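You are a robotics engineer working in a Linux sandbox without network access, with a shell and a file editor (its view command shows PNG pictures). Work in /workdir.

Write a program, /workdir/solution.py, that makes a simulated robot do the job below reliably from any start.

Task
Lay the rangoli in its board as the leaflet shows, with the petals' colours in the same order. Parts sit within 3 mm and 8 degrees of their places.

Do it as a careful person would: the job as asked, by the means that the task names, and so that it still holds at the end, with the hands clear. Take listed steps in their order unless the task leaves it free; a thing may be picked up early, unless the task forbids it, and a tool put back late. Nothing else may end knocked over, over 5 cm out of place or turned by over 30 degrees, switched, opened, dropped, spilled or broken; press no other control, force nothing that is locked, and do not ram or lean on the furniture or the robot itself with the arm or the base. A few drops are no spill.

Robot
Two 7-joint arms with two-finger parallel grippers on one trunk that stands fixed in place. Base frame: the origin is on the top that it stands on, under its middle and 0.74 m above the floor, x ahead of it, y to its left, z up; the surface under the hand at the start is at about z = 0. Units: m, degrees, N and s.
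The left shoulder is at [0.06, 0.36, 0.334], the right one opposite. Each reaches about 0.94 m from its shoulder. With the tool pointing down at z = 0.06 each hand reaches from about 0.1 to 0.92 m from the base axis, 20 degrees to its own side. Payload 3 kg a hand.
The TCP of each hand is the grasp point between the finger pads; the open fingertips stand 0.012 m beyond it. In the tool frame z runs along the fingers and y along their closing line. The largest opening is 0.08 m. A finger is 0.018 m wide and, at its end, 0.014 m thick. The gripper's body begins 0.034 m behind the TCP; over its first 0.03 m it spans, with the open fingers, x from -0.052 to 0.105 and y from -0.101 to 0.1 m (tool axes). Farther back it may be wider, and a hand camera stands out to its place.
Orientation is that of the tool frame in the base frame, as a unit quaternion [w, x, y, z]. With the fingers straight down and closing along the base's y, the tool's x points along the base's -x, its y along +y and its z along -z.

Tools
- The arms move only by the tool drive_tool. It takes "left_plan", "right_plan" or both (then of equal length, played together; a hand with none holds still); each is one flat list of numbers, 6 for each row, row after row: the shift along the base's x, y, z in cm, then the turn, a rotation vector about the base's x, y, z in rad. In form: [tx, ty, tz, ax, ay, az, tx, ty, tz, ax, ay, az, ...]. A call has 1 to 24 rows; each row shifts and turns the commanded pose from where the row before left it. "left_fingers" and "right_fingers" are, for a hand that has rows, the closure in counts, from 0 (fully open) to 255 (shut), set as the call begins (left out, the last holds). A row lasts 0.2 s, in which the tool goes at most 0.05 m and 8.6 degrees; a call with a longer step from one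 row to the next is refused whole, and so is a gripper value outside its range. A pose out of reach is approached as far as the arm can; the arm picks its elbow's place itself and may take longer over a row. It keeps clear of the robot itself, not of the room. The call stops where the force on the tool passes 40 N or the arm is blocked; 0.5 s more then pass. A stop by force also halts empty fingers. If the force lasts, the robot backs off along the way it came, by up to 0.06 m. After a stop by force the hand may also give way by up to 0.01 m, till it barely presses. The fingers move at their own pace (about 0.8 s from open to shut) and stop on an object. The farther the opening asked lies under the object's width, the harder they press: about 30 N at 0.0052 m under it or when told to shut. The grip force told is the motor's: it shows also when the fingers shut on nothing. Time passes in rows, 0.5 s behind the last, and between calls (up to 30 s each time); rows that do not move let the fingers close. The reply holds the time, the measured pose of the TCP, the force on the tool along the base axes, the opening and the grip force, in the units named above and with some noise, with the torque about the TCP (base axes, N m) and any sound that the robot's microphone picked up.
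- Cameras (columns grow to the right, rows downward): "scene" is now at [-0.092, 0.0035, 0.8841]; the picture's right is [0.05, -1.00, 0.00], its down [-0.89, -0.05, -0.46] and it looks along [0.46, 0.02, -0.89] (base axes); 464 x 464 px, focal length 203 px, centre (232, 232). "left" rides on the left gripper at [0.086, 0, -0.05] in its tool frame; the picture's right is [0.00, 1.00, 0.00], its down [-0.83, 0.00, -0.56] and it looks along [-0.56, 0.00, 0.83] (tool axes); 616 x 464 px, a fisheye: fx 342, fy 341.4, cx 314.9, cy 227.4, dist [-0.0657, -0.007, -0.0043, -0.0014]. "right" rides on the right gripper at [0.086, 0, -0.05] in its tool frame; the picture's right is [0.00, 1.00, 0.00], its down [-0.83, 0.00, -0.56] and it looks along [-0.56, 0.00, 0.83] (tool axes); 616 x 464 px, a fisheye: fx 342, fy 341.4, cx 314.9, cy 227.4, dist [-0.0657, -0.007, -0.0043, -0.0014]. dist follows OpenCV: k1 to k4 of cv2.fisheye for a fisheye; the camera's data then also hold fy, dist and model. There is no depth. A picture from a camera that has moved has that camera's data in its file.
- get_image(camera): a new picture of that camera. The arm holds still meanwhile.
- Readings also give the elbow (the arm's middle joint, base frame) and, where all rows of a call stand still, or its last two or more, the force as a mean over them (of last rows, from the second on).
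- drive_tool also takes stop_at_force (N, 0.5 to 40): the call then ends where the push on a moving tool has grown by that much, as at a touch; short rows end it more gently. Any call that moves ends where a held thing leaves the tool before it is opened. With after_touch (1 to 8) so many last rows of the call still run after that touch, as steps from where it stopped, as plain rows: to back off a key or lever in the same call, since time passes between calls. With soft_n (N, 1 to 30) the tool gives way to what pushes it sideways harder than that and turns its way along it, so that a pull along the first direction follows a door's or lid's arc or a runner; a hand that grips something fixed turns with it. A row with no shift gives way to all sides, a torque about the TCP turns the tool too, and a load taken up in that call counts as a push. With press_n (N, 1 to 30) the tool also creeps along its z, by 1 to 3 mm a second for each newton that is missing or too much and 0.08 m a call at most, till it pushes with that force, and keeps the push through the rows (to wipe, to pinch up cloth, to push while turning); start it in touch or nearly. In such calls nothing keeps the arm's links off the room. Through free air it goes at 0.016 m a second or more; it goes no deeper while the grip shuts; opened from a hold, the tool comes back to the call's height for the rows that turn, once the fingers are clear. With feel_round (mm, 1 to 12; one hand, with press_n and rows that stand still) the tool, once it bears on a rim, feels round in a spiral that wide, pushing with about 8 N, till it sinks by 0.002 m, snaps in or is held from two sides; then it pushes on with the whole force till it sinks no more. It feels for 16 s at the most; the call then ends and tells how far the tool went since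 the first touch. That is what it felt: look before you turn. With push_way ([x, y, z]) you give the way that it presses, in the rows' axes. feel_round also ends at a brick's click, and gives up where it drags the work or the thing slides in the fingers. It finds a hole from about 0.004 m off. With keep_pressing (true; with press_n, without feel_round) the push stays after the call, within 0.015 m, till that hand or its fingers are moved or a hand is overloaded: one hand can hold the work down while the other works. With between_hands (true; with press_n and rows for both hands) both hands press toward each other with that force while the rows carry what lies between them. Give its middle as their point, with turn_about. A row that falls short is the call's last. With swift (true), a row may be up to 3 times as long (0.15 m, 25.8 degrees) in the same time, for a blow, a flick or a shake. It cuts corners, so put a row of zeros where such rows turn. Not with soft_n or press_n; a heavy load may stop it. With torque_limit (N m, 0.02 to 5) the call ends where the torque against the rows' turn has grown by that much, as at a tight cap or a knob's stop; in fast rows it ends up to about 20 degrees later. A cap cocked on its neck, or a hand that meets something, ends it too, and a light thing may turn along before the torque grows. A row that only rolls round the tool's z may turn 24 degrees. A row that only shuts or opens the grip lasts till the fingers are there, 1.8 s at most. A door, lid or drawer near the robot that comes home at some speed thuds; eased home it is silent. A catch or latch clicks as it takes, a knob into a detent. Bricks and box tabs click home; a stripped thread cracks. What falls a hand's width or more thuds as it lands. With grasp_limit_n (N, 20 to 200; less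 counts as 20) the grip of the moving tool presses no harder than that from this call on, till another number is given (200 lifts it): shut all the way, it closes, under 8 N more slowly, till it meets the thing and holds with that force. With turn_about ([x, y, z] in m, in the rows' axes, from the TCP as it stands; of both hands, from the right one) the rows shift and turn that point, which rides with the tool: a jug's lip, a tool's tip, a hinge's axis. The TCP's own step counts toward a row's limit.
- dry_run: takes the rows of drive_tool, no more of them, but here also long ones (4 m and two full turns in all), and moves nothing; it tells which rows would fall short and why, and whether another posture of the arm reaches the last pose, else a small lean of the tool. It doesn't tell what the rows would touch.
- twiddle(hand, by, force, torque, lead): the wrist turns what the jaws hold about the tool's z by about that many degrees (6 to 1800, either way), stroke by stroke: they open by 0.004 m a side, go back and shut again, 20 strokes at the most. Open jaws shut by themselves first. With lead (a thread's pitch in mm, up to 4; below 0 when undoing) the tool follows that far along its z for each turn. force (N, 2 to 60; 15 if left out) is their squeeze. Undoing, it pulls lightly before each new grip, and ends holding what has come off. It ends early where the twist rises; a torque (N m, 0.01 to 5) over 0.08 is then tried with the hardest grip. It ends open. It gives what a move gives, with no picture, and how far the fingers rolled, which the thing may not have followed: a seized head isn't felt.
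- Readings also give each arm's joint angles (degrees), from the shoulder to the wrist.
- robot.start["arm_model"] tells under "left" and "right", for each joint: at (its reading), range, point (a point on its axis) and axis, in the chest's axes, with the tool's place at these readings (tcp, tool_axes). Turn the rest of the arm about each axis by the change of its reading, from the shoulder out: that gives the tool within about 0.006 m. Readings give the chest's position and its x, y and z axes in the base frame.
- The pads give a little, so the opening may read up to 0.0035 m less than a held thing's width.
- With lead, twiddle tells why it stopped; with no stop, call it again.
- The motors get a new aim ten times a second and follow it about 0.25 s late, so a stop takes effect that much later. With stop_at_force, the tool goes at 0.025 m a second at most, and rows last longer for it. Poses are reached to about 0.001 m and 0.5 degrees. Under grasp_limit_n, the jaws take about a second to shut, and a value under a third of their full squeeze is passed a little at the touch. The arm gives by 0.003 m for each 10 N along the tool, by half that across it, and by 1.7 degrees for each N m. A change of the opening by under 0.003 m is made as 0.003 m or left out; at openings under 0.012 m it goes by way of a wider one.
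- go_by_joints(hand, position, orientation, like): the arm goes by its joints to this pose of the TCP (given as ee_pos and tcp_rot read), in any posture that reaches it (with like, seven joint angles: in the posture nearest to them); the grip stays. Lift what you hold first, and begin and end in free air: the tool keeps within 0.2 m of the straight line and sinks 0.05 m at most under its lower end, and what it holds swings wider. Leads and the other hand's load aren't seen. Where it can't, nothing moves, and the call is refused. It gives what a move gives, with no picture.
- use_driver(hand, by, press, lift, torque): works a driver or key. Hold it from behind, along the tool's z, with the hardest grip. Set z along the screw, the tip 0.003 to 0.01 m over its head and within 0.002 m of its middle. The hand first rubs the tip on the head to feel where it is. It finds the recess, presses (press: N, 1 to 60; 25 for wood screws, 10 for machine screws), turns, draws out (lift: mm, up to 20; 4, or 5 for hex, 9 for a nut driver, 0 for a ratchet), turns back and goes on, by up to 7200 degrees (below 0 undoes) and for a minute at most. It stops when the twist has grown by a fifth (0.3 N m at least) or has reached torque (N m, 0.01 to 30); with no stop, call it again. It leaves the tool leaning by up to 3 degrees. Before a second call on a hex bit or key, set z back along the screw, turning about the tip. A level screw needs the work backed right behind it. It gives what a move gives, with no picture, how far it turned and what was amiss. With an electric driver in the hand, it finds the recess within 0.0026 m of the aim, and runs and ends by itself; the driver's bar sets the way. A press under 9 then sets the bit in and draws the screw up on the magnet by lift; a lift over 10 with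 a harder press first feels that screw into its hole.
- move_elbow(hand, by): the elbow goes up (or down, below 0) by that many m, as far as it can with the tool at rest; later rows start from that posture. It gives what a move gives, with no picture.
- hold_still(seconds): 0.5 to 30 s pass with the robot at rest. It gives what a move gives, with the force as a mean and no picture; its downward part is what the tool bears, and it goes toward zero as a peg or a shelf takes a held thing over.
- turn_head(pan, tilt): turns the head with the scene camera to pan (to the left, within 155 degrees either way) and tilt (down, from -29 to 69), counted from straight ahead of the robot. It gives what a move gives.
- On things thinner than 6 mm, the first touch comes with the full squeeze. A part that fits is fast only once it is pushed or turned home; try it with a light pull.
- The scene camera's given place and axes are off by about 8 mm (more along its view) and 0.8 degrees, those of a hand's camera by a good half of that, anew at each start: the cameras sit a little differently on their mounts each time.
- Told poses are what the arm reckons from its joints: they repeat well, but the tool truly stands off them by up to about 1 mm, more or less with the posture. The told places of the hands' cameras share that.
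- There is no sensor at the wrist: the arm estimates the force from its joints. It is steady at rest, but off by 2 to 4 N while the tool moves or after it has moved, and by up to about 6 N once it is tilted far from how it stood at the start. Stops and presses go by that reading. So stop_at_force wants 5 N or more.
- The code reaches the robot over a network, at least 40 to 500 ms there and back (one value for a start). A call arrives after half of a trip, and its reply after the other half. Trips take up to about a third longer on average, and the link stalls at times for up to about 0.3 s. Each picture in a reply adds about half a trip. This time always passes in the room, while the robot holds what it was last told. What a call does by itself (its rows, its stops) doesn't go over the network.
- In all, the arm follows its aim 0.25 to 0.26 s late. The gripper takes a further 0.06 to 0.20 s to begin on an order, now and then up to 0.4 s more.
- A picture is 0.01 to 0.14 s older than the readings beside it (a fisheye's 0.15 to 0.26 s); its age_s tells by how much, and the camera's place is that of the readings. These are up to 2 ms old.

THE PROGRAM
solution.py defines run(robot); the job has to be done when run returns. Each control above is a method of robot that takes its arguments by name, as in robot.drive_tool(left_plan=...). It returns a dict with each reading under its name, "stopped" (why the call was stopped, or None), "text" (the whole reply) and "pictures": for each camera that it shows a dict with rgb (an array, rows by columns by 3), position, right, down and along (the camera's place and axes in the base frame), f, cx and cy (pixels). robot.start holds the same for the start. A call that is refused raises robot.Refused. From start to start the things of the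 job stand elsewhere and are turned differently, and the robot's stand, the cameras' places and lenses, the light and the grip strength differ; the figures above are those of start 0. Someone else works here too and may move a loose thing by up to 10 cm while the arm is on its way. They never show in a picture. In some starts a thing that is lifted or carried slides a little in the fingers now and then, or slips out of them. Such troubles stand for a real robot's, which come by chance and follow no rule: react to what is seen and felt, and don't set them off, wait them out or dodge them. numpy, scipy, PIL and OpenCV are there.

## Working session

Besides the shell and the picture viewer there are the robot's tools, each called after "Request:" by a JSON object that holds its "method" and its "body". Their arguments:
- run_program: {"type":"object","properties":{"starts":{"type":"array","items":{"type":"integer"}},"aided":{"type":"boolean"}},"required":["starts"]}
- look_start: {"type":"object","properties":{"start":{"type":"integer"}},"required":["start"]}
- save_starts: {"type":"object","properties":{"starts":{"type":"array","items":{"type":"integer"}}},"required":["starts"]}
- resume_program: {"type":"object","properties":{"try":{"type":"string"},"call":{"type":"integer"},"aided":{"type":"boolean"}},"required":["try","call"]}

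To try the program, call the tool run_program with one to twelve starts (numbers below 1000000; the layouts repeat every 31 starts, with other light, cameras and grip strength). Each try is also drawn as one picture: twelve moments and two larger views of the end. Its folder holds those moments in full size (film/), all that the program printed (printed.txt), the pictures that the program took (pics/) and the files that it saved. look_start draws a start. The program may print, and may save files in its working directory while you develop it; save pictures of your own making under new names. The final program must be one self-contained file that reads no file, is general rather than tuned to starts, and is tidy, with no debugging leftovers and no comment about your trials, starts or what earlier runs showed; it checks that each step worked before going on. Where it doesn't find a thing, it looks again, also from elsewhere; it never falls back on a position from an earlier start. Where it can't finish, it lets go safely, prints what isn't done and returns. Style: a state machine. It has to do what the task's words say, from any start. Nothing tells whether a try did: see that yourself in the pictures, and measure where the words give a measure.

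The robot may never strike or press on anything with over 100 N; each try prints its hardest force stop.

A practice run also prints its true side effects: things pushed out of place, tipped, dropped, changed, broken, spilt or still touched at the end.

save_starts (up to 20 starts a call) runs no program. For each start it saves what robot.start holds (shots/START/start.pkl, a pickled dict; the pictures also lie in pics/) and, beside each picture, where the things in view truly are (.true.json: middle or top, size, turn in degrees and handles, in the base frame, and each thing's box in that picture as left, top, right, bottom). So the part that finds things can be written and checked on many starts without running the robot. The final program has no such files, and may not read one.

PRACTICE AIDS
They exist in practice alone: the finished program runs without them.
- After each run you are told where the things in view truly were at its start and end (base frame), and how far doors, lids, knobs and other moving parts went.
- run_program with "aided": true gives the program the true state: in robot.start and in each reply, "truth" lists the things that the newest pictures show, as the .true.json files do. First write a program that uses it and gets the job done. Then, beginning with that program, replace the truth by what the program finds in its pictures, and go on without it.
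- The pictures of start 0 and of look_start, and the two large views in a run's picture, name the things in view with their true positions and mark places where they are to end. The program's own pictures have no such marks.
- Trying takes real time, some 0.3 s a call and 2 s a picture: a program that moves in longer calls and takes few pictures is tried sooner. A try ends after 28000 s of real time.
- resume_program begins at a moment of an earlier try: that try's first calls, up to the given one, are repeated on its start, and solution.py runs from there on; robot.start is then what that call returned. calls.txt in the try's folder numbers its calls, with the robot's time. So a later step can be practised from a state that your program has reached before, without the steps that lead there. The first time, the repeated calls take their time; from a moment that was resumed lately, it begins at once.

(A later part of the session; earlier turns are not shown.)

Request:
{"method": "run_program", "body": {"starts": [0,2,3,7,10,14], "aided": true}}

```text
start 0: the program ran to its end; ended at 1142 s after 461 calls; force stops 0; side effects: none; picture: runs/023_start0/film.png
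truly, at the start (base frame, m): rangoli board middle [0.365, -0.065, 0.012], turned -95.0 degrees; small yellow petal middle [0.438, -0.357, 0.01], turned -117.0 degrees; small green petal middle [0.156, -0.155, 0.01], turned -101.0 degrees; small yellow petal middle [0.432, -0.264, 0.01], turned 160.0 degrees; small green petal middle [0.337, -0.263, 0.01], turned 175.0 degrees; small yellow petal middle [0.617, -0.347, 0.01], turned -23.0 degrees; small green petal middle [0.36, -0.323, 0.01], turned 167.0 degrees; large pink petal middle [0.198, 0.229, 0.01], turned -11.0 degrees; large orange petal middle [0.602, 0.323, 0.01], turned -125.0 degrees; large blue petal middle [0.337, 0.205, 0.01], turned -101.0 degrees; large pink petal middle [0.29, 0.356, 0.01], turned 23.0 degrees; large orange petal middle [0.487, 0.345, 0.01], turned -119.0 degrees; large blue petal middle [0.465, 0.236, 0.01], turned -86.0 degrees; lamp dish middle [0.344, -0.405, 0.01], turned -164.0 degrees; tea light middle [0.511, -0.306, 0.017], turned -152.0 degrees; leaflet middle [0.659, 0.032, 0.133], turned -89.0 degrees
truly, at the end (base frame, m): rangoli board middle [0.365, -0.065, 0.012], turned -95.0 degrees; small yellow petal middle [0.36, -0.124, 0.027], turned -95.0 degrees; small green petal middle [0.427, -0.077, 0.031], turned -88.0 degrees; small yellow petal middle [0.316, -0.031, 0.027], turned 145.0 degrees; small green petal middle [0.37, -0.006, 0.027], turned 85.0 degrees; small yellow petal middle [0.419, -0.039, 0.027], turned 23.0 degrees; small green petal middle [0.312, -0.09, 0.027], turned -155.0 degrees; large pink petal middle [0.198, 0.229, 0.01], turned -11.0 degrees; large orange petal middle [0.602, 0.323, 0.01], turned -125.0 degrees; large blue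 petal middle [0.337, 0.205, 0.01], turned -101.0 degrees; large pink petal middle [0.29, 0.356, 0.01], turned 23.0 degrees; large orange petal middle [0.487, 0.345, 0.01], turned -119.0 degrees; large blue petal middle [0.465, 0.236, 0.01], turned -86.0 degrees; lamp dish middle [0.365, -0.064, 0.027], turned 14.0 degrees; tea light middle [0.366, -0.064, 0.048], turned -113.0 degrees; blue mould cover middle [0.285, -1.07, 0.011], turned -90.0 degrees
Not laid: green small petal at 0 degrees, orange large petal at 30 degrees, blue large petal at 90 degrees, pink large petal at 150 degrees, orange large petal at -150 degrees, blue large petal at -90 degrees, pink large petal at -30 degrees
clock 1141.7 calls 462 setbacks 10 1162s

start 2: the program ran to its end; ended at 1031 s after 484 calls; force stops 0; side effects: none; picture: runs/023_start2/film.png
truly, at the start (base frame, m): rangoli board middle [0.364, -0.071, 0.012], turned -85.0 degrees; small yellow petal middle [0.589, -0.382, 0.01], turned -85.0 degrees; small green petal middle [0.337, -0.342, 0.01], turned 163.0 degrees; small yellow petal middle [0.42, -0.282, 0.01], turned 7.0 degrees; small green petal middle [0.335, -0.402, 0.01], turned 163.0 degrees; small yellow petal middle [0.245, -0.422, 0.01], turned 100.0 degrees; small green petal middle [0.5, -0.341, 0.01], turned 3.0 degrees; large pink petal middle [0.368, 0.259, 0.01], turned -156.0 degrees; large orange petal middle [0.143, 0.193, 0.01], turned -40.0 degrees; large blue petal middle [0.468, 0.182, 0.01], turned -167.0 degrees; large pink petal middle [0.446, 0.42, 0.01], turned 120.0 degrees; large orange petal middle [0.476, 0.285, 0.01], turned 59.0 degrees; large blue petal middle [0.256, 0.321, 0.01], turned 161.0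 degrees; lamp dish middle [0.327, -0.481, 0.01], turned -155.0 degrees; tea light middle [0.501, -0.441, 0.017], turned 18.0 degrees; leaflet middle [0.676, -0.107, 0.133], turned -90.0 degrees
truly, at the end (base frame, m): rangoli board middle [0.364, -0.071, 0.012], turned -85.0 degrees; small yellow petal middle [0.412, -0.037, 0.027], turned 35.0 degrees; small green petal middle [0.316, -0.105, 0.027], turned -144.0 degrees; small yellow petal middle [0.31, -0.045, 0.027], turned 155.0 degrees; small green petal middle [0.359, -0.011, 0.027], turned 95.0 degrees; small yellow petal middle [0.369, -0.13, 0.027], turned -85.0 degrees; small green petal middle [0.418, -0.096, 0.027], turned -25.0 degrees; large pink petal middle [0.253, 0.008, 0.027], turned 122.0 degrees; large orange petal middle [0.466, 0.004, 0.027], turned 33.0 degrees; large blue petal middle [0.32, -0.166, 0.027], turned -115.0 degrees; large pink petal middle [0.425, -0.158, 0.027], turned -54.0 degrees; large orange petal middle [0.469, -0.061, 0.027], turned 5.0 degrees; large blue petal middle [0.407, 0.025, 0.027], turned 65.0 degrees; lamp dish middle [0.363, -0.071, 0.027], turned -97.0 degrees; tea light middle [0.363, -0.071, 0.048], turned 78.0 degrees; blue mould cover middle [0.285, -1.07, 0.011], turned -90.0 degrees
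Not laid: pink large petal at 150 degrees, orange large petal at -150 degrees
clock 1031.4 calls 485 setbacks 8 1143s

start 3: the program ran to its end; ended at 1192 s after 573 calls; force stops 0; side effects: none; picture: runs/023_start3/film.png
truly, at the start (base frame, m): rangoli board middle [0.362, -0.149, 0.012], turned 90.0 degrees; small yellow petal middle [0.218, -0.356, 0.01], turned 153.0 degrees; small green petal middle [0.318, -0.593, 0.01], turned -11.0 degrees; small yellow petal middle [0.323, -0.419, 0.01], turned 167.0 degrees; small green petal middle [0.434, -0.551, 0.01], turned 127.0 degrees; small yellow petal middle [0.407, -0.457, 0.01], turned -100.0 degrees; small green petal middle [0.245, -0.488, 0.01], turned 175.0 degrees; large pink petal middle [0.528, 0.174, 0.01], turned -125.0 degrees; large orange petal middle [0.143, 0.146, 0.01], turned -80.0 degrees; large blue petal middle [0.244, 0.338, 0.01], turned -21.0 degrees; large pink petal middle [0.501, 0.076, 0.01], turned 127.0 degrees; large orange petal middle [0.396, 0.323, 0.01], turned 30.0 degrees; large blue petal middle [0.289, 0.062, 0.01], turned 33.0 degrees; lamp dish middle [0.472, -0.387, 0.01], turned 98.0 degrees; tea light middle [0.497, -0.514, 0.017], turned -164.0 degrees; leaflet middle [0.642, -0.193, 0.133], turned -90.0 degrees
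truly, at the end (base frame, m): rangoli board middle [0.362, -0.149, 0.012], turned 90.0 degrees; small yellow petal middle [0.297, 0.007, 0.01], turned 60.0 degrees; small green petal middle [0.432, -0.168, 0.032], turned -46.0 degrees; small yellow petal middle [0.31, -0.119, 0.027], turned 150.0 degrees; small green petal middle [0.413, -0.18, 0.027], turned -30.0 degrees; small yellow petal middle [0.414, -0.12, 0.027], turned 30.0 degrees; small green petal middle [0.363, -0.09, 0.027], turned 90.0 degrees; large pink petal middle [0.528, 0.174, 0.01], turned -125.0 degrees; large orange petal middle [0.143, 0.146, 0.01], turned -80.0 degrees; large blue petal middle [0.244, 0.338, 0.01], turned -21.0 degrees; large pink petal middle [0.501, 0.076, 0.01], turned 127.0 degrees; large orange petal middle [0.396, 0.323, 0.01], turned 30.0 degrees; large blue petal middle [0.381, 0.072, 0.01], turned 34.0 degrees; lamp dish middle [0.362, -0.15, 0.027], turned 142.0 degrees; tea light middle [0.362, -0.15, 0.048], turned -105.0 degrees
Not laid: green small petal at -120 degrees, yellow small petal at -60 degrees, orange large petal at 30 degrees, blue large petal at 90 degrees, pink large petal at 150 degrees, orange large petal at -150 degrees, blue large petal at -90 degrees, pink large petal at -30 degrees
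clock 1191.7 calls 574 setbacks 22 1201s

start 7: the program ran to its end; ended at 1103 s after 584 calls; force stops 0; side effects: none; picture: runs/023_start7/film.png
truly, at the start (base frame, m): rangoli board middle [0.403, -0.16, 0.012], turned -89.0 degrees; small green petal middle [0.466, -0.443, 0.01], turned -150.0 degrees; small yellow petal middle [0.275, -0.588, 0.01], turned -7.0 degrees; small green petal middle [0.399, -0.449, 0.01], turned -147.0 degrees; small yellow petal middle [0.233, -0.369, 0.01], turned 22.0 degrees; small green petal middle [0.636, -0.43, 0.01], turned 31.0 degrees; large pink petal middle [0.293, 0.167, 0.01], turned -179.0 degrees; large orange petal middle [0.405, 0.066, 0.01], turned -159.0 degrees; large blue petal middle [0.071, 0.116, 0.01], turned -169.0 degrees; large pink petal middle [0.11, 0.04, 0.01], turned 0.0 degrees; large orange petal middle [0.404, 0.162, 0.01], turned 179.0 degrees; large blue petal middle [0.225, 0.333, 0.01], turned -136.0 degrees; lamp dish middle [0.287, -0.48, 0.01], turned 142.0 degrees; tea light middle [0.412, -0.38, 0.017], turned 46.0 degrees; leaflet middle [0.685, -0.139, 0.133], turned -90.0 degrees; notebook middle [0.66, -0.69, 0.007], turned -107.0 degrees
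truly, at the end (base frame, m): rangoli board middle [0.403, -0.16, 0.012], turned -89.0 degrees; small yellow petal middle [0.403, -0.219, 0.027], turned -89.0 degrees; small green petal middle [0.455, -0.19, 0.027], turned -29.0 degrees; small yellow petal middle [0.455, -0.13, 0.027], turned 32.0 degrees; small green petal middle [0.352, -0.19, 0.027], turned -150.0 degrees; small yellow petal middle [0.351, -0.131, 0.027], turned 150.0 degrees; small green petal middle [0.402, -0.1, 0.027], turned 89.0 degrees; large pink petal middle [0.348, -0.069, 0.027], turned 120.0 degrees; large orange petal middle [0.298, -0.161, 0.027], turned -180.0 degrees; large blue petal middle [0.393, -0.28, 0.027], turned -163.0 degrees; large pink petal middle [0.108, 0.041, 0.01], turned 3.0 degrees; large orange petal middle [0.508, -0.159, 0.027], turned 0.0 degrees; large blue petal middle [0.454, -0.069, 0.027], turned 61.0 degrees; lamp dish middle [0.402, -0.16, 0.027], turned 64.0 degrees; tea light middle [0.401, -0.161, 0.048], turned 77.0 degrees
Not laid: blue large petal at -90 degrees, pink large petal at -30 degrees
clock 1103.1 calls 585 setbacks 15 1148s

start 10: the program ran to its end; ended at 720 s after 404 calls; force stops 0; side effects: none; picture: runs/023_start10/film.png
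truly, at the start (base frame, m): rangoli board middle [0.373, -0.157, 0.012], turned -90.0 degrees; small yellow petal middle [0.176, -0.167, 0.01], turned 77.0 degrees; small green petal middle [0.5, -0.542, 0.01], turned 122.0 degrees; small yellow petal middle [0.388, -0.428, 0.01], turned 142.0 degrees; small green petal middle [0.126, -0.557, 0.01], turned -71.0 degrees; small yellow petal middle [0.578, -0.475, 0.01], turned -38.0 degrees; small green petal middle [0.417, -0.482, 0.01], turned -2.0 degrees; large pink petal middle [0.341, 0.339, 0.01], turned -20.0 degrees; large orange petal middle [0.453, 0.066, 0.01], turned 46.0 degrees; large blue petal middle [0.224, 0.247, 0.01], turned -15.0 degrees; large pink petal middle [0.527, 0.247, 0.01], turned 89.0 degrees; large orange petal middle [0.355, 0.089, 0.01], turned 170.0 degrees; large blue petal middle [0.155, 0.07, 0.01], turned -130.0 degrees; lamp dish middle [0.225, -0.396, 0.01], turned -40.0 degrees; tea light middle [0.545, -0.372, 0.017], turned 98.0 degrees; leaflet middle [0.649, -0.103, 0.133], turned -90.0 degrees
truly, at the end (base frame, m): rangoli board middle [0.373, -0.157, 0.012], turned -90.0 degrees; small yellow petal middle [0.321, -0.128, 0.027], turned 150.0 degrees; small green petal middle [0.425, -0.187, 0.027], turned -29.0 degrees; small yellow petal middle [0.373, -0.217, 0.027], turned -90.0 degrees; small green petal middle [0.322, -0.187, 0.027], turned -149.0 degrees; small yellow petal middle [0.423, -0.127, 0.027], turned 31.0 degrees; small green petal middle [0.373, -0.098, 0.027], turned 91.0 degrees; large pink petal middle [0.426, -0.248, 0.027], turned -59.0 degrees; large orange petal middle [0.479, -0.156, 0.027], turned 0.0 degrees; large blue petal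 middle [0.321, -0.249, 0.027], turned -120.0 degrees; large pink petal middle [0.319, -0.067, 0.027], turned 121.0 degrees; large orange petal middle [0.268, -0.158, 0.027], turned -179.0 degrees; large blue petal middle [0.424, -0.066, 0.027], turned 60.0 degrees; lamp dish middle [0.372, -0.157, 0.027], turned -109.0 degrees; tea light middle [0.372, -0.158, 0.048], turned 127.0 degrees
The rangoli is laid
clock 720.3 calls 405 setbacks 10 757s

start 14: the program ran to its end; ended at 921 s after 502 calls; force stops 0; side effects: none; picture: runs/023_start14/film.png
truly, at the start (base frame, m): rangoli board middle [0.265, 0.039, 0.012], turned -99.0 degrees; small yellow petal middle [0.266, -0.244, 0.01], turned 12.0 degrees; small green petal middle [0.429, -0.397, 0.01], turned -171.0 degrees; small yellow petal middle [0.108, -0.198, 0.01], turned -49.0 degrees; small green petal middle [0.266, -0.439, 0.01], turned 129.0 degrees; small yellow petal middle [0.189, -0.271, 0.01], turned -158.0 degrees; large pink petal middle [0.279, 0.392, 0.01], turned 91.0 degrees; large orange petal middle [0.273, 0.281, 0.01], turned -79.0 degrees; large blue petal middle [0.387, 0.376, 0.01], turned 179.0 degrees; large pink petal middle [0.423, 0.307, 0.01], turned 32.0 degrees; large orange petal middle [0.497, 0.417, 0.01], turned 117.0 degrees; large blue petal middle [0.387, 0.494, 0.01], turned -153.0 degrees; lamp dish middle [0.486, -0.201, 0.01], turned 174.0 degrees; tea light middle [0.341, -0.2, 0.017], turned -52.0 degrees; leaflet middle [0.607, 0.081, 0.133], turned -92.0 degrees; enamel mug middle [0.68, 0.57, 0.04], turned -78.0 degrees
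truly, at the end (base frame, m): rangoli board middle [0.265, 0.039, 0.012], turned -99.0 degrees; small yellow petal middle [0.219, 0.077, 0.027], turned 140.0 degrees; small green petal middle [0.311, 0.0, 0.027], turned -38.0 degrees; small yellow petal middle [0.321, 0.06, 0.027], turned 21.0 degrees; small green petal middle [0.275, 0.098, 0.027], turned 81.0 degrees; small yellow petal middle [0.256, -0.02, 0.027], turned -99.0 degrees; small green petal middle [0.21, 0.018, 0.027], turned -159.0 degrees; large pink petal middle [0.303, -0.06, 0.027], turned -70.0 degrees; large orange petal middle [0.37, 0.022, 0.027], turned -9.0 degrees; large blue petal middle [0.332, 0.12, 0.027], turned 51.0 degrees; large pink petal middle [0.229, 0.137, 0.027], turned 111.0 degrees; large orange petal middle [0.162, 0.056, 0.027], turned 171.0 degrees; large blue petal middle [0.198, -0.043, 0.027], turned -130.0 degrees; lamp dish middle [0.266, 0.039, 0.027], turned -150.0 degrees; tea light middle [0.266, 0.039, 0.048], turned -31.0 degrees; blue mould cover middle [0.285, -0.97, 0.011], turned -90.0 degrees
The rangoli is laid
clock 920.6 calls 503 setbacks 13 936s
```

```bash
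cd /workdir; ls; ls runs | tail -30; wc -l src/*.py; cat solution.py
```

```text
__pycache__
build.sh
dev_aligns.py
dev_ba.py
dev_body.py
dev_catch.py
dev_common.py
dev_data.py
dev_drops.py
dev_eval.py
dev_exp.py
dev_find.py
dev_fit.py
dev_fit6.py
dev_held.py
dev_inject.py
dev_kin.py
dev_log.py
dev_old_aided.py
dev_pics.py
dev_plan.py
dev_probe.py
dev_ref.py
dev_run.py
dev_shape.py
dev_shape2.py
dev_show.sh
dev_slips.py
dev_sub.py
dev_t.py
dev_t2.py
dev_t3.py
dev_tum.py
pics
rangoli.py
runs
shots
solution.py
src
start0
019_start33
019_start34
019_start35
019_start36
019_start37
019_start38
019_start39
019_start40
019_start41
019_start42
019_start58
020_start40
021_start34
021_start36
021_start37
021_start58
022_start1
022_start11
022_start13
022_start15
022_start24
022_start29
022_start4
022_start6
023_start0
023_start10
023_start14
023_start2
023_start3
023_start7
   111 src/a_geometry.py
   130 src/b_robot.py
   156 src/c_things.py
    82 src/d_view.py
   397 src/e_planner.py
   182 src/f_board.py
   292 src/g_parts.py
    93 src/g_tumbled.py
    98 src/h_arms.py
   510 src/i_job.py
  2051 total
import sys; sys.path.insert(0,'/workdir')
from dev_inject import run
```

```bash
cd /workdir; cat src/i_job.py
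```

```text
# ---------------------------------------------------------------- the job

MOST_SETBACKS, MOST_SURVEYS = 60, 5
EMPTY_WIDTH = 0.012
ANY_SIDE, THREE_SIDES = range(0, 360, 30), (range(0, 120, 30), range(120, 240, 30), range(240, 360, 30))
STEEP, ASLANT = (25, 10, -5), (-10, 0, 10, 25)      # tilts of the tool for a look; at 25 degrees it is straight down


class GiveUp(Exception):
    pass


class Job:
    """The state machine. Each state is a method that returns the next one.

    stand_back -> find_board -> calibrate -> read_leaflet -> survey -> choose, and then for each part
    approach -> grasp -> bring -> align -> lower -> release -> check -> choose; at the end inspect -> finish.
    A step that has not worked leads back to choose, if need be by way of dropped, divert or search.
    """

    def __init__(self, robot):
        self.arms, self.world = Arms(robot), World()
        self.planner = Planner(self.world, self.arms.joints, self.arms.can_take)
        self.cameras = {hand: (np.eye(4), 1) for hand in HANDS}
        self.hand = "right"                 # the one at work; the other is parked
        self.slots = []
        self.spots = self.bare = None       # places round the board, and which of them have been seen bare
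        self.errand = None
        self.holding = False                # whether the errand's part is in the fingers
        self.grip = None                    # the tool in that part's frame
        self.target = None                  # the tool pose that sets it down
        self.catches = 0                    # how often it has caught on something on the way down
        self.shift = np.zeros(2)            # of its aim, away from where it has caught
        self.doubt = None                   # a place that wants another look
        self.looks = []                     # the pictures of the last survey or search
        self.setbacks = self.surveys = 0

    def run(self):
        state = self.stand_back
        while state:
            try:
                state = state()
            except (GiveUp, self.arms.robot.Refused) as trouble:
                print(f"Giving up: {trouble}")
                state = None if state == self.finish else self.finish

    def setback(self, what, then):
        print(what)
        self.setbacks += 1
        if self.setbacks > MOST_SETBACKS:
            raise GiveUp("too many setbacks")
        return then

    # ------------------------------------------------------------ moving and looking

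    def rise(self, hand, height):
        """Takes a hand straight up, if it is lower than that."""
        aim = self.arms.aim[hand]
        if aim[2, 3] < height - 0.002:
            self.arms.drive(hand, (raised(aim, height - aim[2, 3]), 0.12))

    def travel(self, hand, goal, load=None):
        """Brings an arm into a posture, after parking the other. Returns whether it got there."""
        if hand != self.hand:
            if not self.travel(self.hand, PARKED):
                return False
            self.hand = hand
        for lift in (0, 0.05):
            self.rise(hand, self.arms.aim[hand][2, 3] + lift)
            route = self.planner.route(hand, goal, self.arms.width(hand), load)
            if route and all(self.arms.swing(hand, joints) for joints in route):
                return True
            if self.holding and self.arms.reading["stopped"]:
                break
        return False

    def visit(self, target, distance, yaws=ANY_SIDE, tilts=STEEP, hands=HANDS):
        """Brings the camera of the nearest hand that can to where it looks at a target."""
        for hand in sorted(hands, key=lambda hand: np.linalg.norm(target - SHOULDER[hand]) - 0.2 * (hand == self.hand)):
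            joints = self.planner.viewpoint(hand, target, distance, yaws, tilts)
            if joints is not None and self.travel(hand, joints):
                return True
        return False

    def picture(self):
        return self.arms.view(self.hand).correct(*self.cameras[self.hand])

    def follow_board(self, view):
        """The board as this picture shows it, or None. If it has been moved, so have the parts on it."""
        world = self.world
        board = measure_board(view, world.board)
        if board is None:
            board = locate_board(view, world.board, 0.12)
        slack = 0.002 + 0.016 * np.linalg.norm(view.place - world.board[:3, 3])
        if board is not None and np.abs(carry(board, BOARD_DOTS) - carry(world.board, BOARD_DOTS))[:, :2].max() > slack:
            print("The board has been moved")
            for part in world.parts:
                if apart(part.frame, world.board) < BOARD_RADIUS:
                    part.frame = levelled(board) @ np.linalg.inv(world.board) @ part.frame
            world.board = levelled(board)
        return board

    def observe(self, view=None):
        """Brings the world up to date with a picture. Returns the parts that it shows."""
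        view, world = view or self.picture(), self.world
        if apart(view.tool, world.board) < BOARD_RADIUS:
            board = self.follow_board(view)
            if board is not None:
                view.frame = world.board @ np.linalg.inv(board) @ view.frame
        mug = spot_mug(view, world)
        if mug is not None:
            world.mug = mug
        self.bare |= looks_bare(view, world, self.spots)
        before = list(world.parts)
        seen = recognise(view, world)
        discover(view, world, kinds_of(self.open_slots()), seen)
        for part in before:
            if part not in world.parts and any(slot.takes(part) for slot in self.lacking()):
                self.doubt = part.frame
        return seen

    def unconfirmed(self, slots):
        """Looks at the board, from here and then from other sides. Returns the slots that no picture shows filled."""
        world = self.world
        for yaws in (None, *THREE_SIDES):
            if slots and (yaws is None or self.visit(world.board[:3, 3], 0.2, yaws, ASLANT)):
                for part in world.parts:
                    if any(slot.takes(part) and apart(part.frame, world.board @ slot.on_board) < 0.01 for slot in slots):
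                        part.seen_from = np.inf
                for part in self.observe():
                    for slot in [slot for slot in slots if slot.holds(part, world.board)]:
                        part.frame, part.seen_from = world.board @ slot.on_board, 0
                        slots = [other for other in slots if other is not slot]
        return slots

    def measure_grip(self, view):
        """Notes how the held part sits in the fingers. Returns whether that is well enough to lay it."""
        expected = view.tool @ np.linalg.inv(self.grip)
        held = fit_held(view, self.errand.part, expected)
        if held is None:
            return False
        if self.catches:
            tipped = (held - expected)[:2, 2]           # a rim pushes up the side that meets it
            self.shift += 0.001 * tipped / max(np.linalg.norm(tipped), 0.04)
        self.grip = np.linalg.inv(held) @ view.tool
        off = self.errand.pick.grip.on_part @ np.linalg.inv(self.grip)
        return lean_of(off) < 7 and -0.0045 < off[2, 3] < 0.002 and np.linalg.norm(off[:2, 3]) < 0.005

    def is_empty(self):
        """Whether the part has left the fingers."""
        if self.arms.reading["stopped"]:
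            self.arms.wait(0.5)
        return self.arms.width(self.hand) < EMPTY_WIDTH

    # ------------------------------------------------------------ what is left to do

    def open_slots(self):
        return [slot for slot in self.slots if not any(slot.holds(part, self.world.board) for part in self.world.parts)]

    def loose_parts(self):
        return [part for part in self.world.parts if not any(slot.holds(part, self.world.board) for slot in self.slots)]

    def lacking(self):
        """The slots of whose kind too few parts are known."""
        return [slot for slot in self.slots if sum(map(slot.takes, self.world.parts)) < sum(map(slot.takes, self.slots))]

    # ------------------------------------------------------------ states: getting to know the table

    def stand_back(self):
        for hand in HANDS:
            self.rise(hand, 0.36)
        for hand in HANDS:
            self.hand = hand
            if not self.travel(hand, PARKED):
                raise GiveUp(f"the {hand} arm cannot get out of the way")
        return self.find_board

    def overviews(self):
        """Pictures of the whole table: from the head, then from high above with the hands."""
        yield self.arms.view("scene")
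        for pan in (0, 35, -35):
            self.arms.robot.turn_head(pan=pan, tilt=62)
            yield self.arms.view("scene")
        for x, y in grid((0.3, 0.5), (0.2, -0.2)):
            if self.visit(np.array([x, y, 0]), 0.55):
                yield self.picture()

    def find_board(self):
        world = self.world
        for view in self.overviews():
            if world.board is None:
                world.board = spot_board(view, pose(x=0.4), 0.45)
            if world.leaflet is None:
                world.leaflet = spot_leaflet(view, pose(x=0.55), (0.2, 0.5, 0, 24))
            if world.board is not None and world.leaflet is not None:
                world.unknown_below = MUG_HEIGHT + 0.01
                spots = spread_of((0.38, 0.38, 0), (0.02, 0.02, 1))
                self.spots = spots[np.linalg.norm(spots, axis=1) < 0.38] + world.board[:3, 3]
                self.bare = np.zeros(len(self.spots), bool)
                return self.calibrate
        raise GiveUp("the board or the leaflet is not to be seen")

    def calibrate(self):
        """Looks at the board from several sides with each hand, to learn where its camera truly sits."""
        world = self.world
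        for hand in HANDS:
            views = []
            heading = np.degrees(np.arctan2(*(world.board[:3, 3] - SHOULDER[hand])[1::-1]))
            for distance, turn in ((0.3, 180), (0.25, 90), (0.22, -20), (0.3, 45), (0.25, 135), (0.3, -60), (0.35, 90)):
                yaws = heading + MIRROR[hand] * turn + np.array([0, 30, -30])
                if len(views) < 3 and self.visit(world.board[:3, 3], distance, yaws, hands=[hand]):
                    view = self.picture()
                    board = locate_board(view, world.board, 0.12)
                    if board is not None:
                        views = [(other, seen) for other, seen in views if apart(seen, board) < 0.03] + [(view, board)]
                        world.board = levelled(board)
            if len(views) < 2:
                return self.setback(f"The {hand} hand has had no good look at the board", self.calibrate)
            mount, world.board = calibrate(views, world.board)
            self.cameras[hand] = mount, colour_gains(views)
        return self.read_leaflet

    def read_leaflet(self):
        world = self.world
        for distance, turn in ((0.22, 0), (0.26, 25), (0.26, -25), (0.32, 0), (0.18, 0)):
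            target = carry(world.leaflet @ PAGE, PANELS[-1:, :3] * [1, 1, 0])[0]
            if self.visit(target, distance, yaw_of(world.leaflet) + turn + np.array([0, 25, -25]), (-20, -5)):
                view = self.picture()
                leaflet = spot_leaflet(view, world.leaflet, (0.1, 0.1, 0, 8))
                if leaflet is not None:
                    world.leaflet, self.slots = leaflet, read_design(view, leaflet) or []
                if self.slots:
                    world.board = world.board @ pose(yaw=-60 * round((yaw_of(world.board) + 30 - yaw_of(leaflet)) / 60))
                    print("The leaflet's petals, anticlockwise:", ", ".join(slot.colour for slot in self.slots[2:]))
                    return self.survey
        raise GiveUp("the leaflet cannot be read")

    def survey(self):
        """Looks over the table from above, each time from where most of it is still unseen."""
        world, arms = self.world, self.arms
        self.surveys += 1
        if self.surveys > MOST_SURVEYS:
            raise GiveUp("a part is missing or out of reach")
        cells = grid(np.arange(0.03, 0.72, 0.025), np.arange(-0.85, 0.86, 0.025), [0.01])
        cells = cells[(np.linalg.norm(cells - world.board[:3, 3], axis=1) < 0.66)
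                      & (to_trunk(cells) > 0.015) & (world.to_leaflet(cells) > 0.015)]
        unseen, height = np.ones(len(cells), bool), 0.36 - 0.03 * self.surveys
        world.parts, self.looks = [part for part in world.parts if not part.tumbled], []
        for part in self.loose_parts():
            part.seen_from = np.inf
        for hand, share in ((self.hand, cells[:, 1] * MIRROR[self.hand] < 0), (OTHER[self.hand], True)):
            lookouts = np.reshape(self.planner.lookouts(hand, height), (-1, 7))
            nearest_first = lookouts[np.argsort(joint_distance(lookouts, arms.joints(hand)))]
            if not any(self.travel(hand, joints) for joints in nearest_first[:3]):
                continue
            view = self.picture()
            mount = np.linalg.inv(view.tool) @ view.frame
            covers = np.array([overlooks(view, world, cells, tool_pose(hand, joints) @ mount) for joints in lookouts])
            while True:
                if view:
                    self.observe(view)
                    self.looks.append(view)
                    unseen &= ~overlooks(view, world, cells, view.frame)
                gains = (covers & unseen & share).sum(1)
                best = (gains / (1 + 0.3 * joint_distance(lookouts, arms.joints(hand)))).argmax()
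                if gains[best] < 4:
                    break
                covers[best] = False
                view = self.travel(hand, lookouts[best]) and self.picture()
        world.unknown_below = 0
        self.planner.failed.clear()
        print("To be laid:", ", ".join(map(str, self.loose_parts())))
        return self.choose

    def search(self):
        """Looks round a doubtful place; from further sides as long as a part is lacking."""
        target = levelled(self.doubt, 0.01)[:3, 3]
        self.looks = []
        for yaws, tilts in ((ANY_SIDE, STEEP), *((yaws, ASLANT) for yaws in THREE_SIDES)):
            if self.visit(target, 0.25, yaws, tilts):
                self.looks.append(self.picture())
                self.observe(self.looks[-1])
                if not self.lacking():
                    break
        self.doubt = None
        return self.choose

    def examine(self):
        """A lacking part may have tumbled. Where its colour has shown, it is looked at from three sides."""
        looks, self.looks, world = self.looks, [], self.world
        for shape, colour in kinds_of(self.lacking()):
            for place in odd_places(looks, world, shape, colour):
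                views = [self.picture() for yaws in THREE_SIDES if self.visit(place, 0.2, yaws, ASLANT)]
                for view in views:
                    self.observe(view)
                if (shape, colour) not in kinds_of(self.lacking()):
                    break
                part = len(views) > 1 and fit_tumbled(views, world, shape, colour, place)
                if part:
                    world.parts.append(part)
                    return self.setback(f"The {part} has tumbled", self.choose)
        return self.choose

    # ------------------------------------------------------------ states: laying one part

    def best_errand(self, parts, slots):
        """The best way to lay one of some parts; else to bring it, or what hems it in, to where it can be taken."""
        planner, spots = self.planner, self.spots[self.bare, :2]
        errand = cheapest(planner.laying(part, slots, self.hand) for part in parts)
        if errand and errand.cost > AWKWARD:
            return cheapest([errand, planner.shifting(errand.part, self.open_slots(), spots)])
        neighbours = [other for other in self.loose_parts() if other not in parts
                      and any(apart(other.frame, part.frame) < 0.09 for part in parts)]
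        for group in (parts, neighbours):
            errand = errand or cheapest(planner.shifting(part, self.open_slots(), spots) for part in group)
        return errand

    def choose(self):
        """Picks the next errand. Stray parts on the board go first, then the parts in the leaflet's order."""
        open_slots, loose = self.open_slots(), self.loose_parts()
        if self.doubt is not None:
            return self.search
        if not open_slots:
            return self.inspect
        if self.looks and self.lacking():
            return self.examine
        due = [slot for slot in open_slots if slot.shape is open_slots[0].shape]
        strays = [part for part in loose if part.tumbled or apart(part.frame, self.world.board) < BOARD_RADIUS + 0.005]
        strays.sort(key=lambda part: part.posts()[0, 3])
        self.errand = (self.best_errand(strays[-1:], due if len(strays) < 2 else [])
                       or self.best_errand([part for part in loose if any(slot.takes(part) for slot in due)], due))
        return self.approach if self.errand else self.survey

    def approach(self):
        """Goes to above the part and makes sure from close by that it lies as expected."""
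        errand, part = self.errand, self.errand.part
        if not self.travel(errand.hand, errand.pick_joints):
            self.planner.failed.append((errand.hand, errand.pick.top, errand.pick_joints))
            return self.setback(f"The hand cannot get to the {part}", self.choose)
        self.looks = []
        if part.tumbled:
            return self.grasp
        expected, part.seen_from = part.frame, np.inf
        if part not in self.observe():
            self.world.parts = [other for other in self.world.parts if other is not part]
            self.planner.failed.append((errand.hand, errand.pick.top, errand.pick_joints))
            self.doubt = expected if self.lacking() else None
            return self.setback(f"The {part} is not where it was", self.choose)
        if part not in self.loose_parts():
            return self.setback(f"The {part} lies in its place already", self.choose)
        errand.pick = self.planner.pick_reach(errand.hand, part, errand.pick.grip)
        if errand.pick is None or apart(part.frame, expected) > 0.012:
            return self.setback(f"The {part} has to be taken in another way", self.choose)
        return self.grasp

    def grasp(self):
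        arms, hand, part, pick = self.arms, self.hand, self.errand.part, self.errand.pick
        top = arms.aim[hand]
        if not arms.in_reach(hand, pick.tool):
            self.planner.failed.append((hand, pick.tool, arms.joints(hand)))
            return self.setback(f"The hand cannot get down to the {part}", self.choose)
        arms.drive(hand, (raised(pick.tool, 0.03), 0.025), (raised(pick.tool, 0.016), 0.025), (pick.tool, 0.015),
                   feeling=True, opening=pick.opening)
        if arms.tool(hand)[2, 3] < pick.tool[2, 3] + 0.003:
            arms.fingers(hand, 0)
            narrowest = EMPTY_WIDTH if part.tumbled else part.shape.width - 0.007
            if narrowest < arms.width(hand) < pick.grip.width + 0.005:
                self.holding, self.grip, self.catches, self.shift = True, pick.grip.on_part, 0, np.zeros(2)
                self.world.parts.remove(part)
                arms.drive(hand, (raised(arms.aim[hand], 0.03), 0.1), (top, 0.12))
                return self.bring
            arms.fingers(hand, pick.opening)
        arms.drive(hand, (raised(arms.aim[hand], 0.03), 0.1), (top, 0.12))
        self.planner.failed.append((hand, pick.tool, arms.joints(hand)))
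        if part.tumbled:
            self.world.parts.remove(part)
        self.doubt = part.frame
        return self.setback(f"The fingers have not got hold of the {part}", self.choose)

    def bring(self):
        """Carries the part to above its goal."""
        errand, grip = self.errand, self.errand.pick.grip
        load = errand.part.balls()
        load[:, :3] = carry(np.linalg.inv(grip.on_part), load[:, :3])
        for _ in range(4):
            if self.is_empty():
                return self.dropped
            joints, reach = self.planner.hover(self.hand, errand.part, grip, errand.goal)
            if reach is None:
                break
            if self.travel(self.hand, joints, load):
                self.target = reach.tool
                if not errand.slot:
                    self.grip = grip.on_part
                return self.align if errand.slot else self.lower
            if not self.is_empty():
                self.planner.failed.append((self.hand, reach.top, joints))
        return self.setback(f"There is no way to bring the {errand.part} to its place", self.divert)

    def align(self):
        """Measures the held part and its slot in one picture, and so where the tool has to go."""
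        errand, part, world = self.errand, self.errand.part, self.world
        view = self.picture()
        well_held, board = self.measure_grip(view), self.follow_board(view)
        if not well_held:
            self.arms.wait(0.5)
        if self.is_empty():
            return self.dropped
        if board is None:
            self.doubt = world.board
            return self.setback("The board is not to be seen", self.divert)
        if not well_held:
            return self.setback(f"The {part} has slid in the fingers", self.divert)
        goal, errand.goal = board @ errand.slot.on_board, world.board @ errand.slot.on_board
        dish = part.shape is LIGHT and fit_part(view, DISH, "red", (board @ pose(z=BOARD_TOP))[None], LYING)
        if dish:
            goal[:3, 3] += 0.7 * ((dish.frame @ pose(z=DISH_FLOOR)) - goal)[:3, 3]
        if part.shape.round:
            goal = goal @ pose(yaw=yaw_of(view.tool @ np.linalg.inv(self.grip)) - yaw_of(goal))
        self.target = pose(*self.shift) @ goal @ self.grip
        if apart(self.target, view.tool) > 0.035:
            return self.setback("The place has moved", self.bring)
        return self.lower

    def lower(self):
        """Feels its way down with the part. If that catches on a rim, it is lifted and measured once more."""
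        arms, hand, target, errand = self.arms, self.hand, self.target, self.errand
        top = arms.aim[hand]
        if not arms.in_reach(hand, raised(target, 0.04), target):
            self.planner.failed.append((hand, target, arms.joints(hand)))
            return self.setback(f"The hand cannot get down with the {errand.part}", self.bring)
        if arms.drive(hand, (raised(target, 0.045), 0.1), (raised(target, 0.025 if errand.slot else 0.04), 0.1)):
            arms.drive(hand, (raised(target, 0.012), 0.025), (raised(target, 0.007), 0.02), (target, 0.006), feeling=True)
        short = arms.tool(hand)[2, 3] - target[2, 3]
        if self.is_empty():
            return self.dropped
        if short < (0.0018 if errand.slot else 0.03 if self.catches else 0.008):
            return self.release
        arms.drive(hand, (raised(arms.aim[hand], 0.03), 0.08), (top, 0.12))
        self.catches += 1
        return self.setback(f"The {errand.part} has caught on something",
                            self.align if errand.slot and self.catches < 3 else self.divert)

    def release(self):
        arms, hand, part = self.arms, self.hand, self.errand.part
        part.frame, part.seen_from = self.target @ np.linalg.inv(self.grip), np.inf
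        arms.fingers(hand, arms.width(hand) + 0.008)
        self.holding = False
        if not part.tumbled:
            self.world.parts.append(part)
        self.rise(hand, max(CARRY_HEIGHT, arms.aim[hand][2, 3] + 0.06))
        return self.check

    def check(self):
        part, slot = self.errand.part, self.errand.slot
        if slot is None:
            if part not in self.observe():
                self.doubt = part.frame
            return self.setback(f"The {part} has been set aside for a better grip", self.choose)
        if self.unconfirmed([slot]):
            return self.setback(f"The {slot} is not seen to lie right", self.choose)
        print(f"Laid: the {slot}")
        return self.choose

    def divert(self):
        """Gives up the errand's goal for a free spot on the table, or for where the part has come from."""
        errand, part = self.errand, self.errand.part
        self.planner.mishaps.append((self.hand, errand.goal @ errand.pick.grip.on_part))
        if not errand.slot:
            self.bare &= np.linalg.norm(self.spots - errand.goal[:3, 3], axis=1) > 0.08
        spots = self.planner.spots_for(part, self.spots[self.bare, :2], self.hand, [self.hand], errand.goal[:2, 3])
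        held = self.arms.aim[self.hand] @ np.linalg.inv(errand.pick.grip.on_part)
        standing = errand.goal if part.tumbled else levelled(held)
        for goal in [moved_to(standing, spot, turn) for turn in (0, 45, -45) for spot in spots] + [part.frame]:
            if apart(goal, errand.goal) > 0.01 and self.planner.hover(self.hand, part, errand.pick.grip, goal)[1]:
                errand.goal, errand.slot = goal, None
                return self.bring
        raise GiveUp(f"there is no place to put the {part} down")

    def dropped(self):
        self.holding, self.doubt = False, self.arms.tool(self.hand)
        self.rise(self.hand, CARRY_HEIGHT)
        self.arms.fingers(self.hand, FULL_OPENING)
        return self.setback(f"The {self.errand.part} has slipped out of the fingers", self.choose)

    # ------------------------------------------------------------ states: the end

    def inspect(self):
        """A last look at all the parts but the dish, which the tea light hides."""
        self.visit(self.world.board[:3, 3], 0.2)
        for slot in self.unconfirmed(self.slots[1:]):
            print(f"The {slot} is not seen to lie right")
        return self.setback("The rangoli has to be mended", self.choose) if self.open_slots() else self.finish

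    def finish(self):
        arms, hand = self.arms, self.hand
        if self.holding:
            arms.drive(hand, (raised(arms.aim[hand], 0.015 - arms.aim[hand][2, 3]), 0.025), feeling=True)
            arms.fingers(hand, arms.width(hand) + 0.008)
            self.holding = False
        self.rise(hand, CARRY_HEIGHT)
        self.travel(hand, PARKED)
        undone = ", ".join(map(str, self.open_slots())) if self.slots else "all of the rangoli"
        print(f"Not laid: {undone}" if undone else "The rangoli is laid")


def run(robot):
    Job(robot).run()
```

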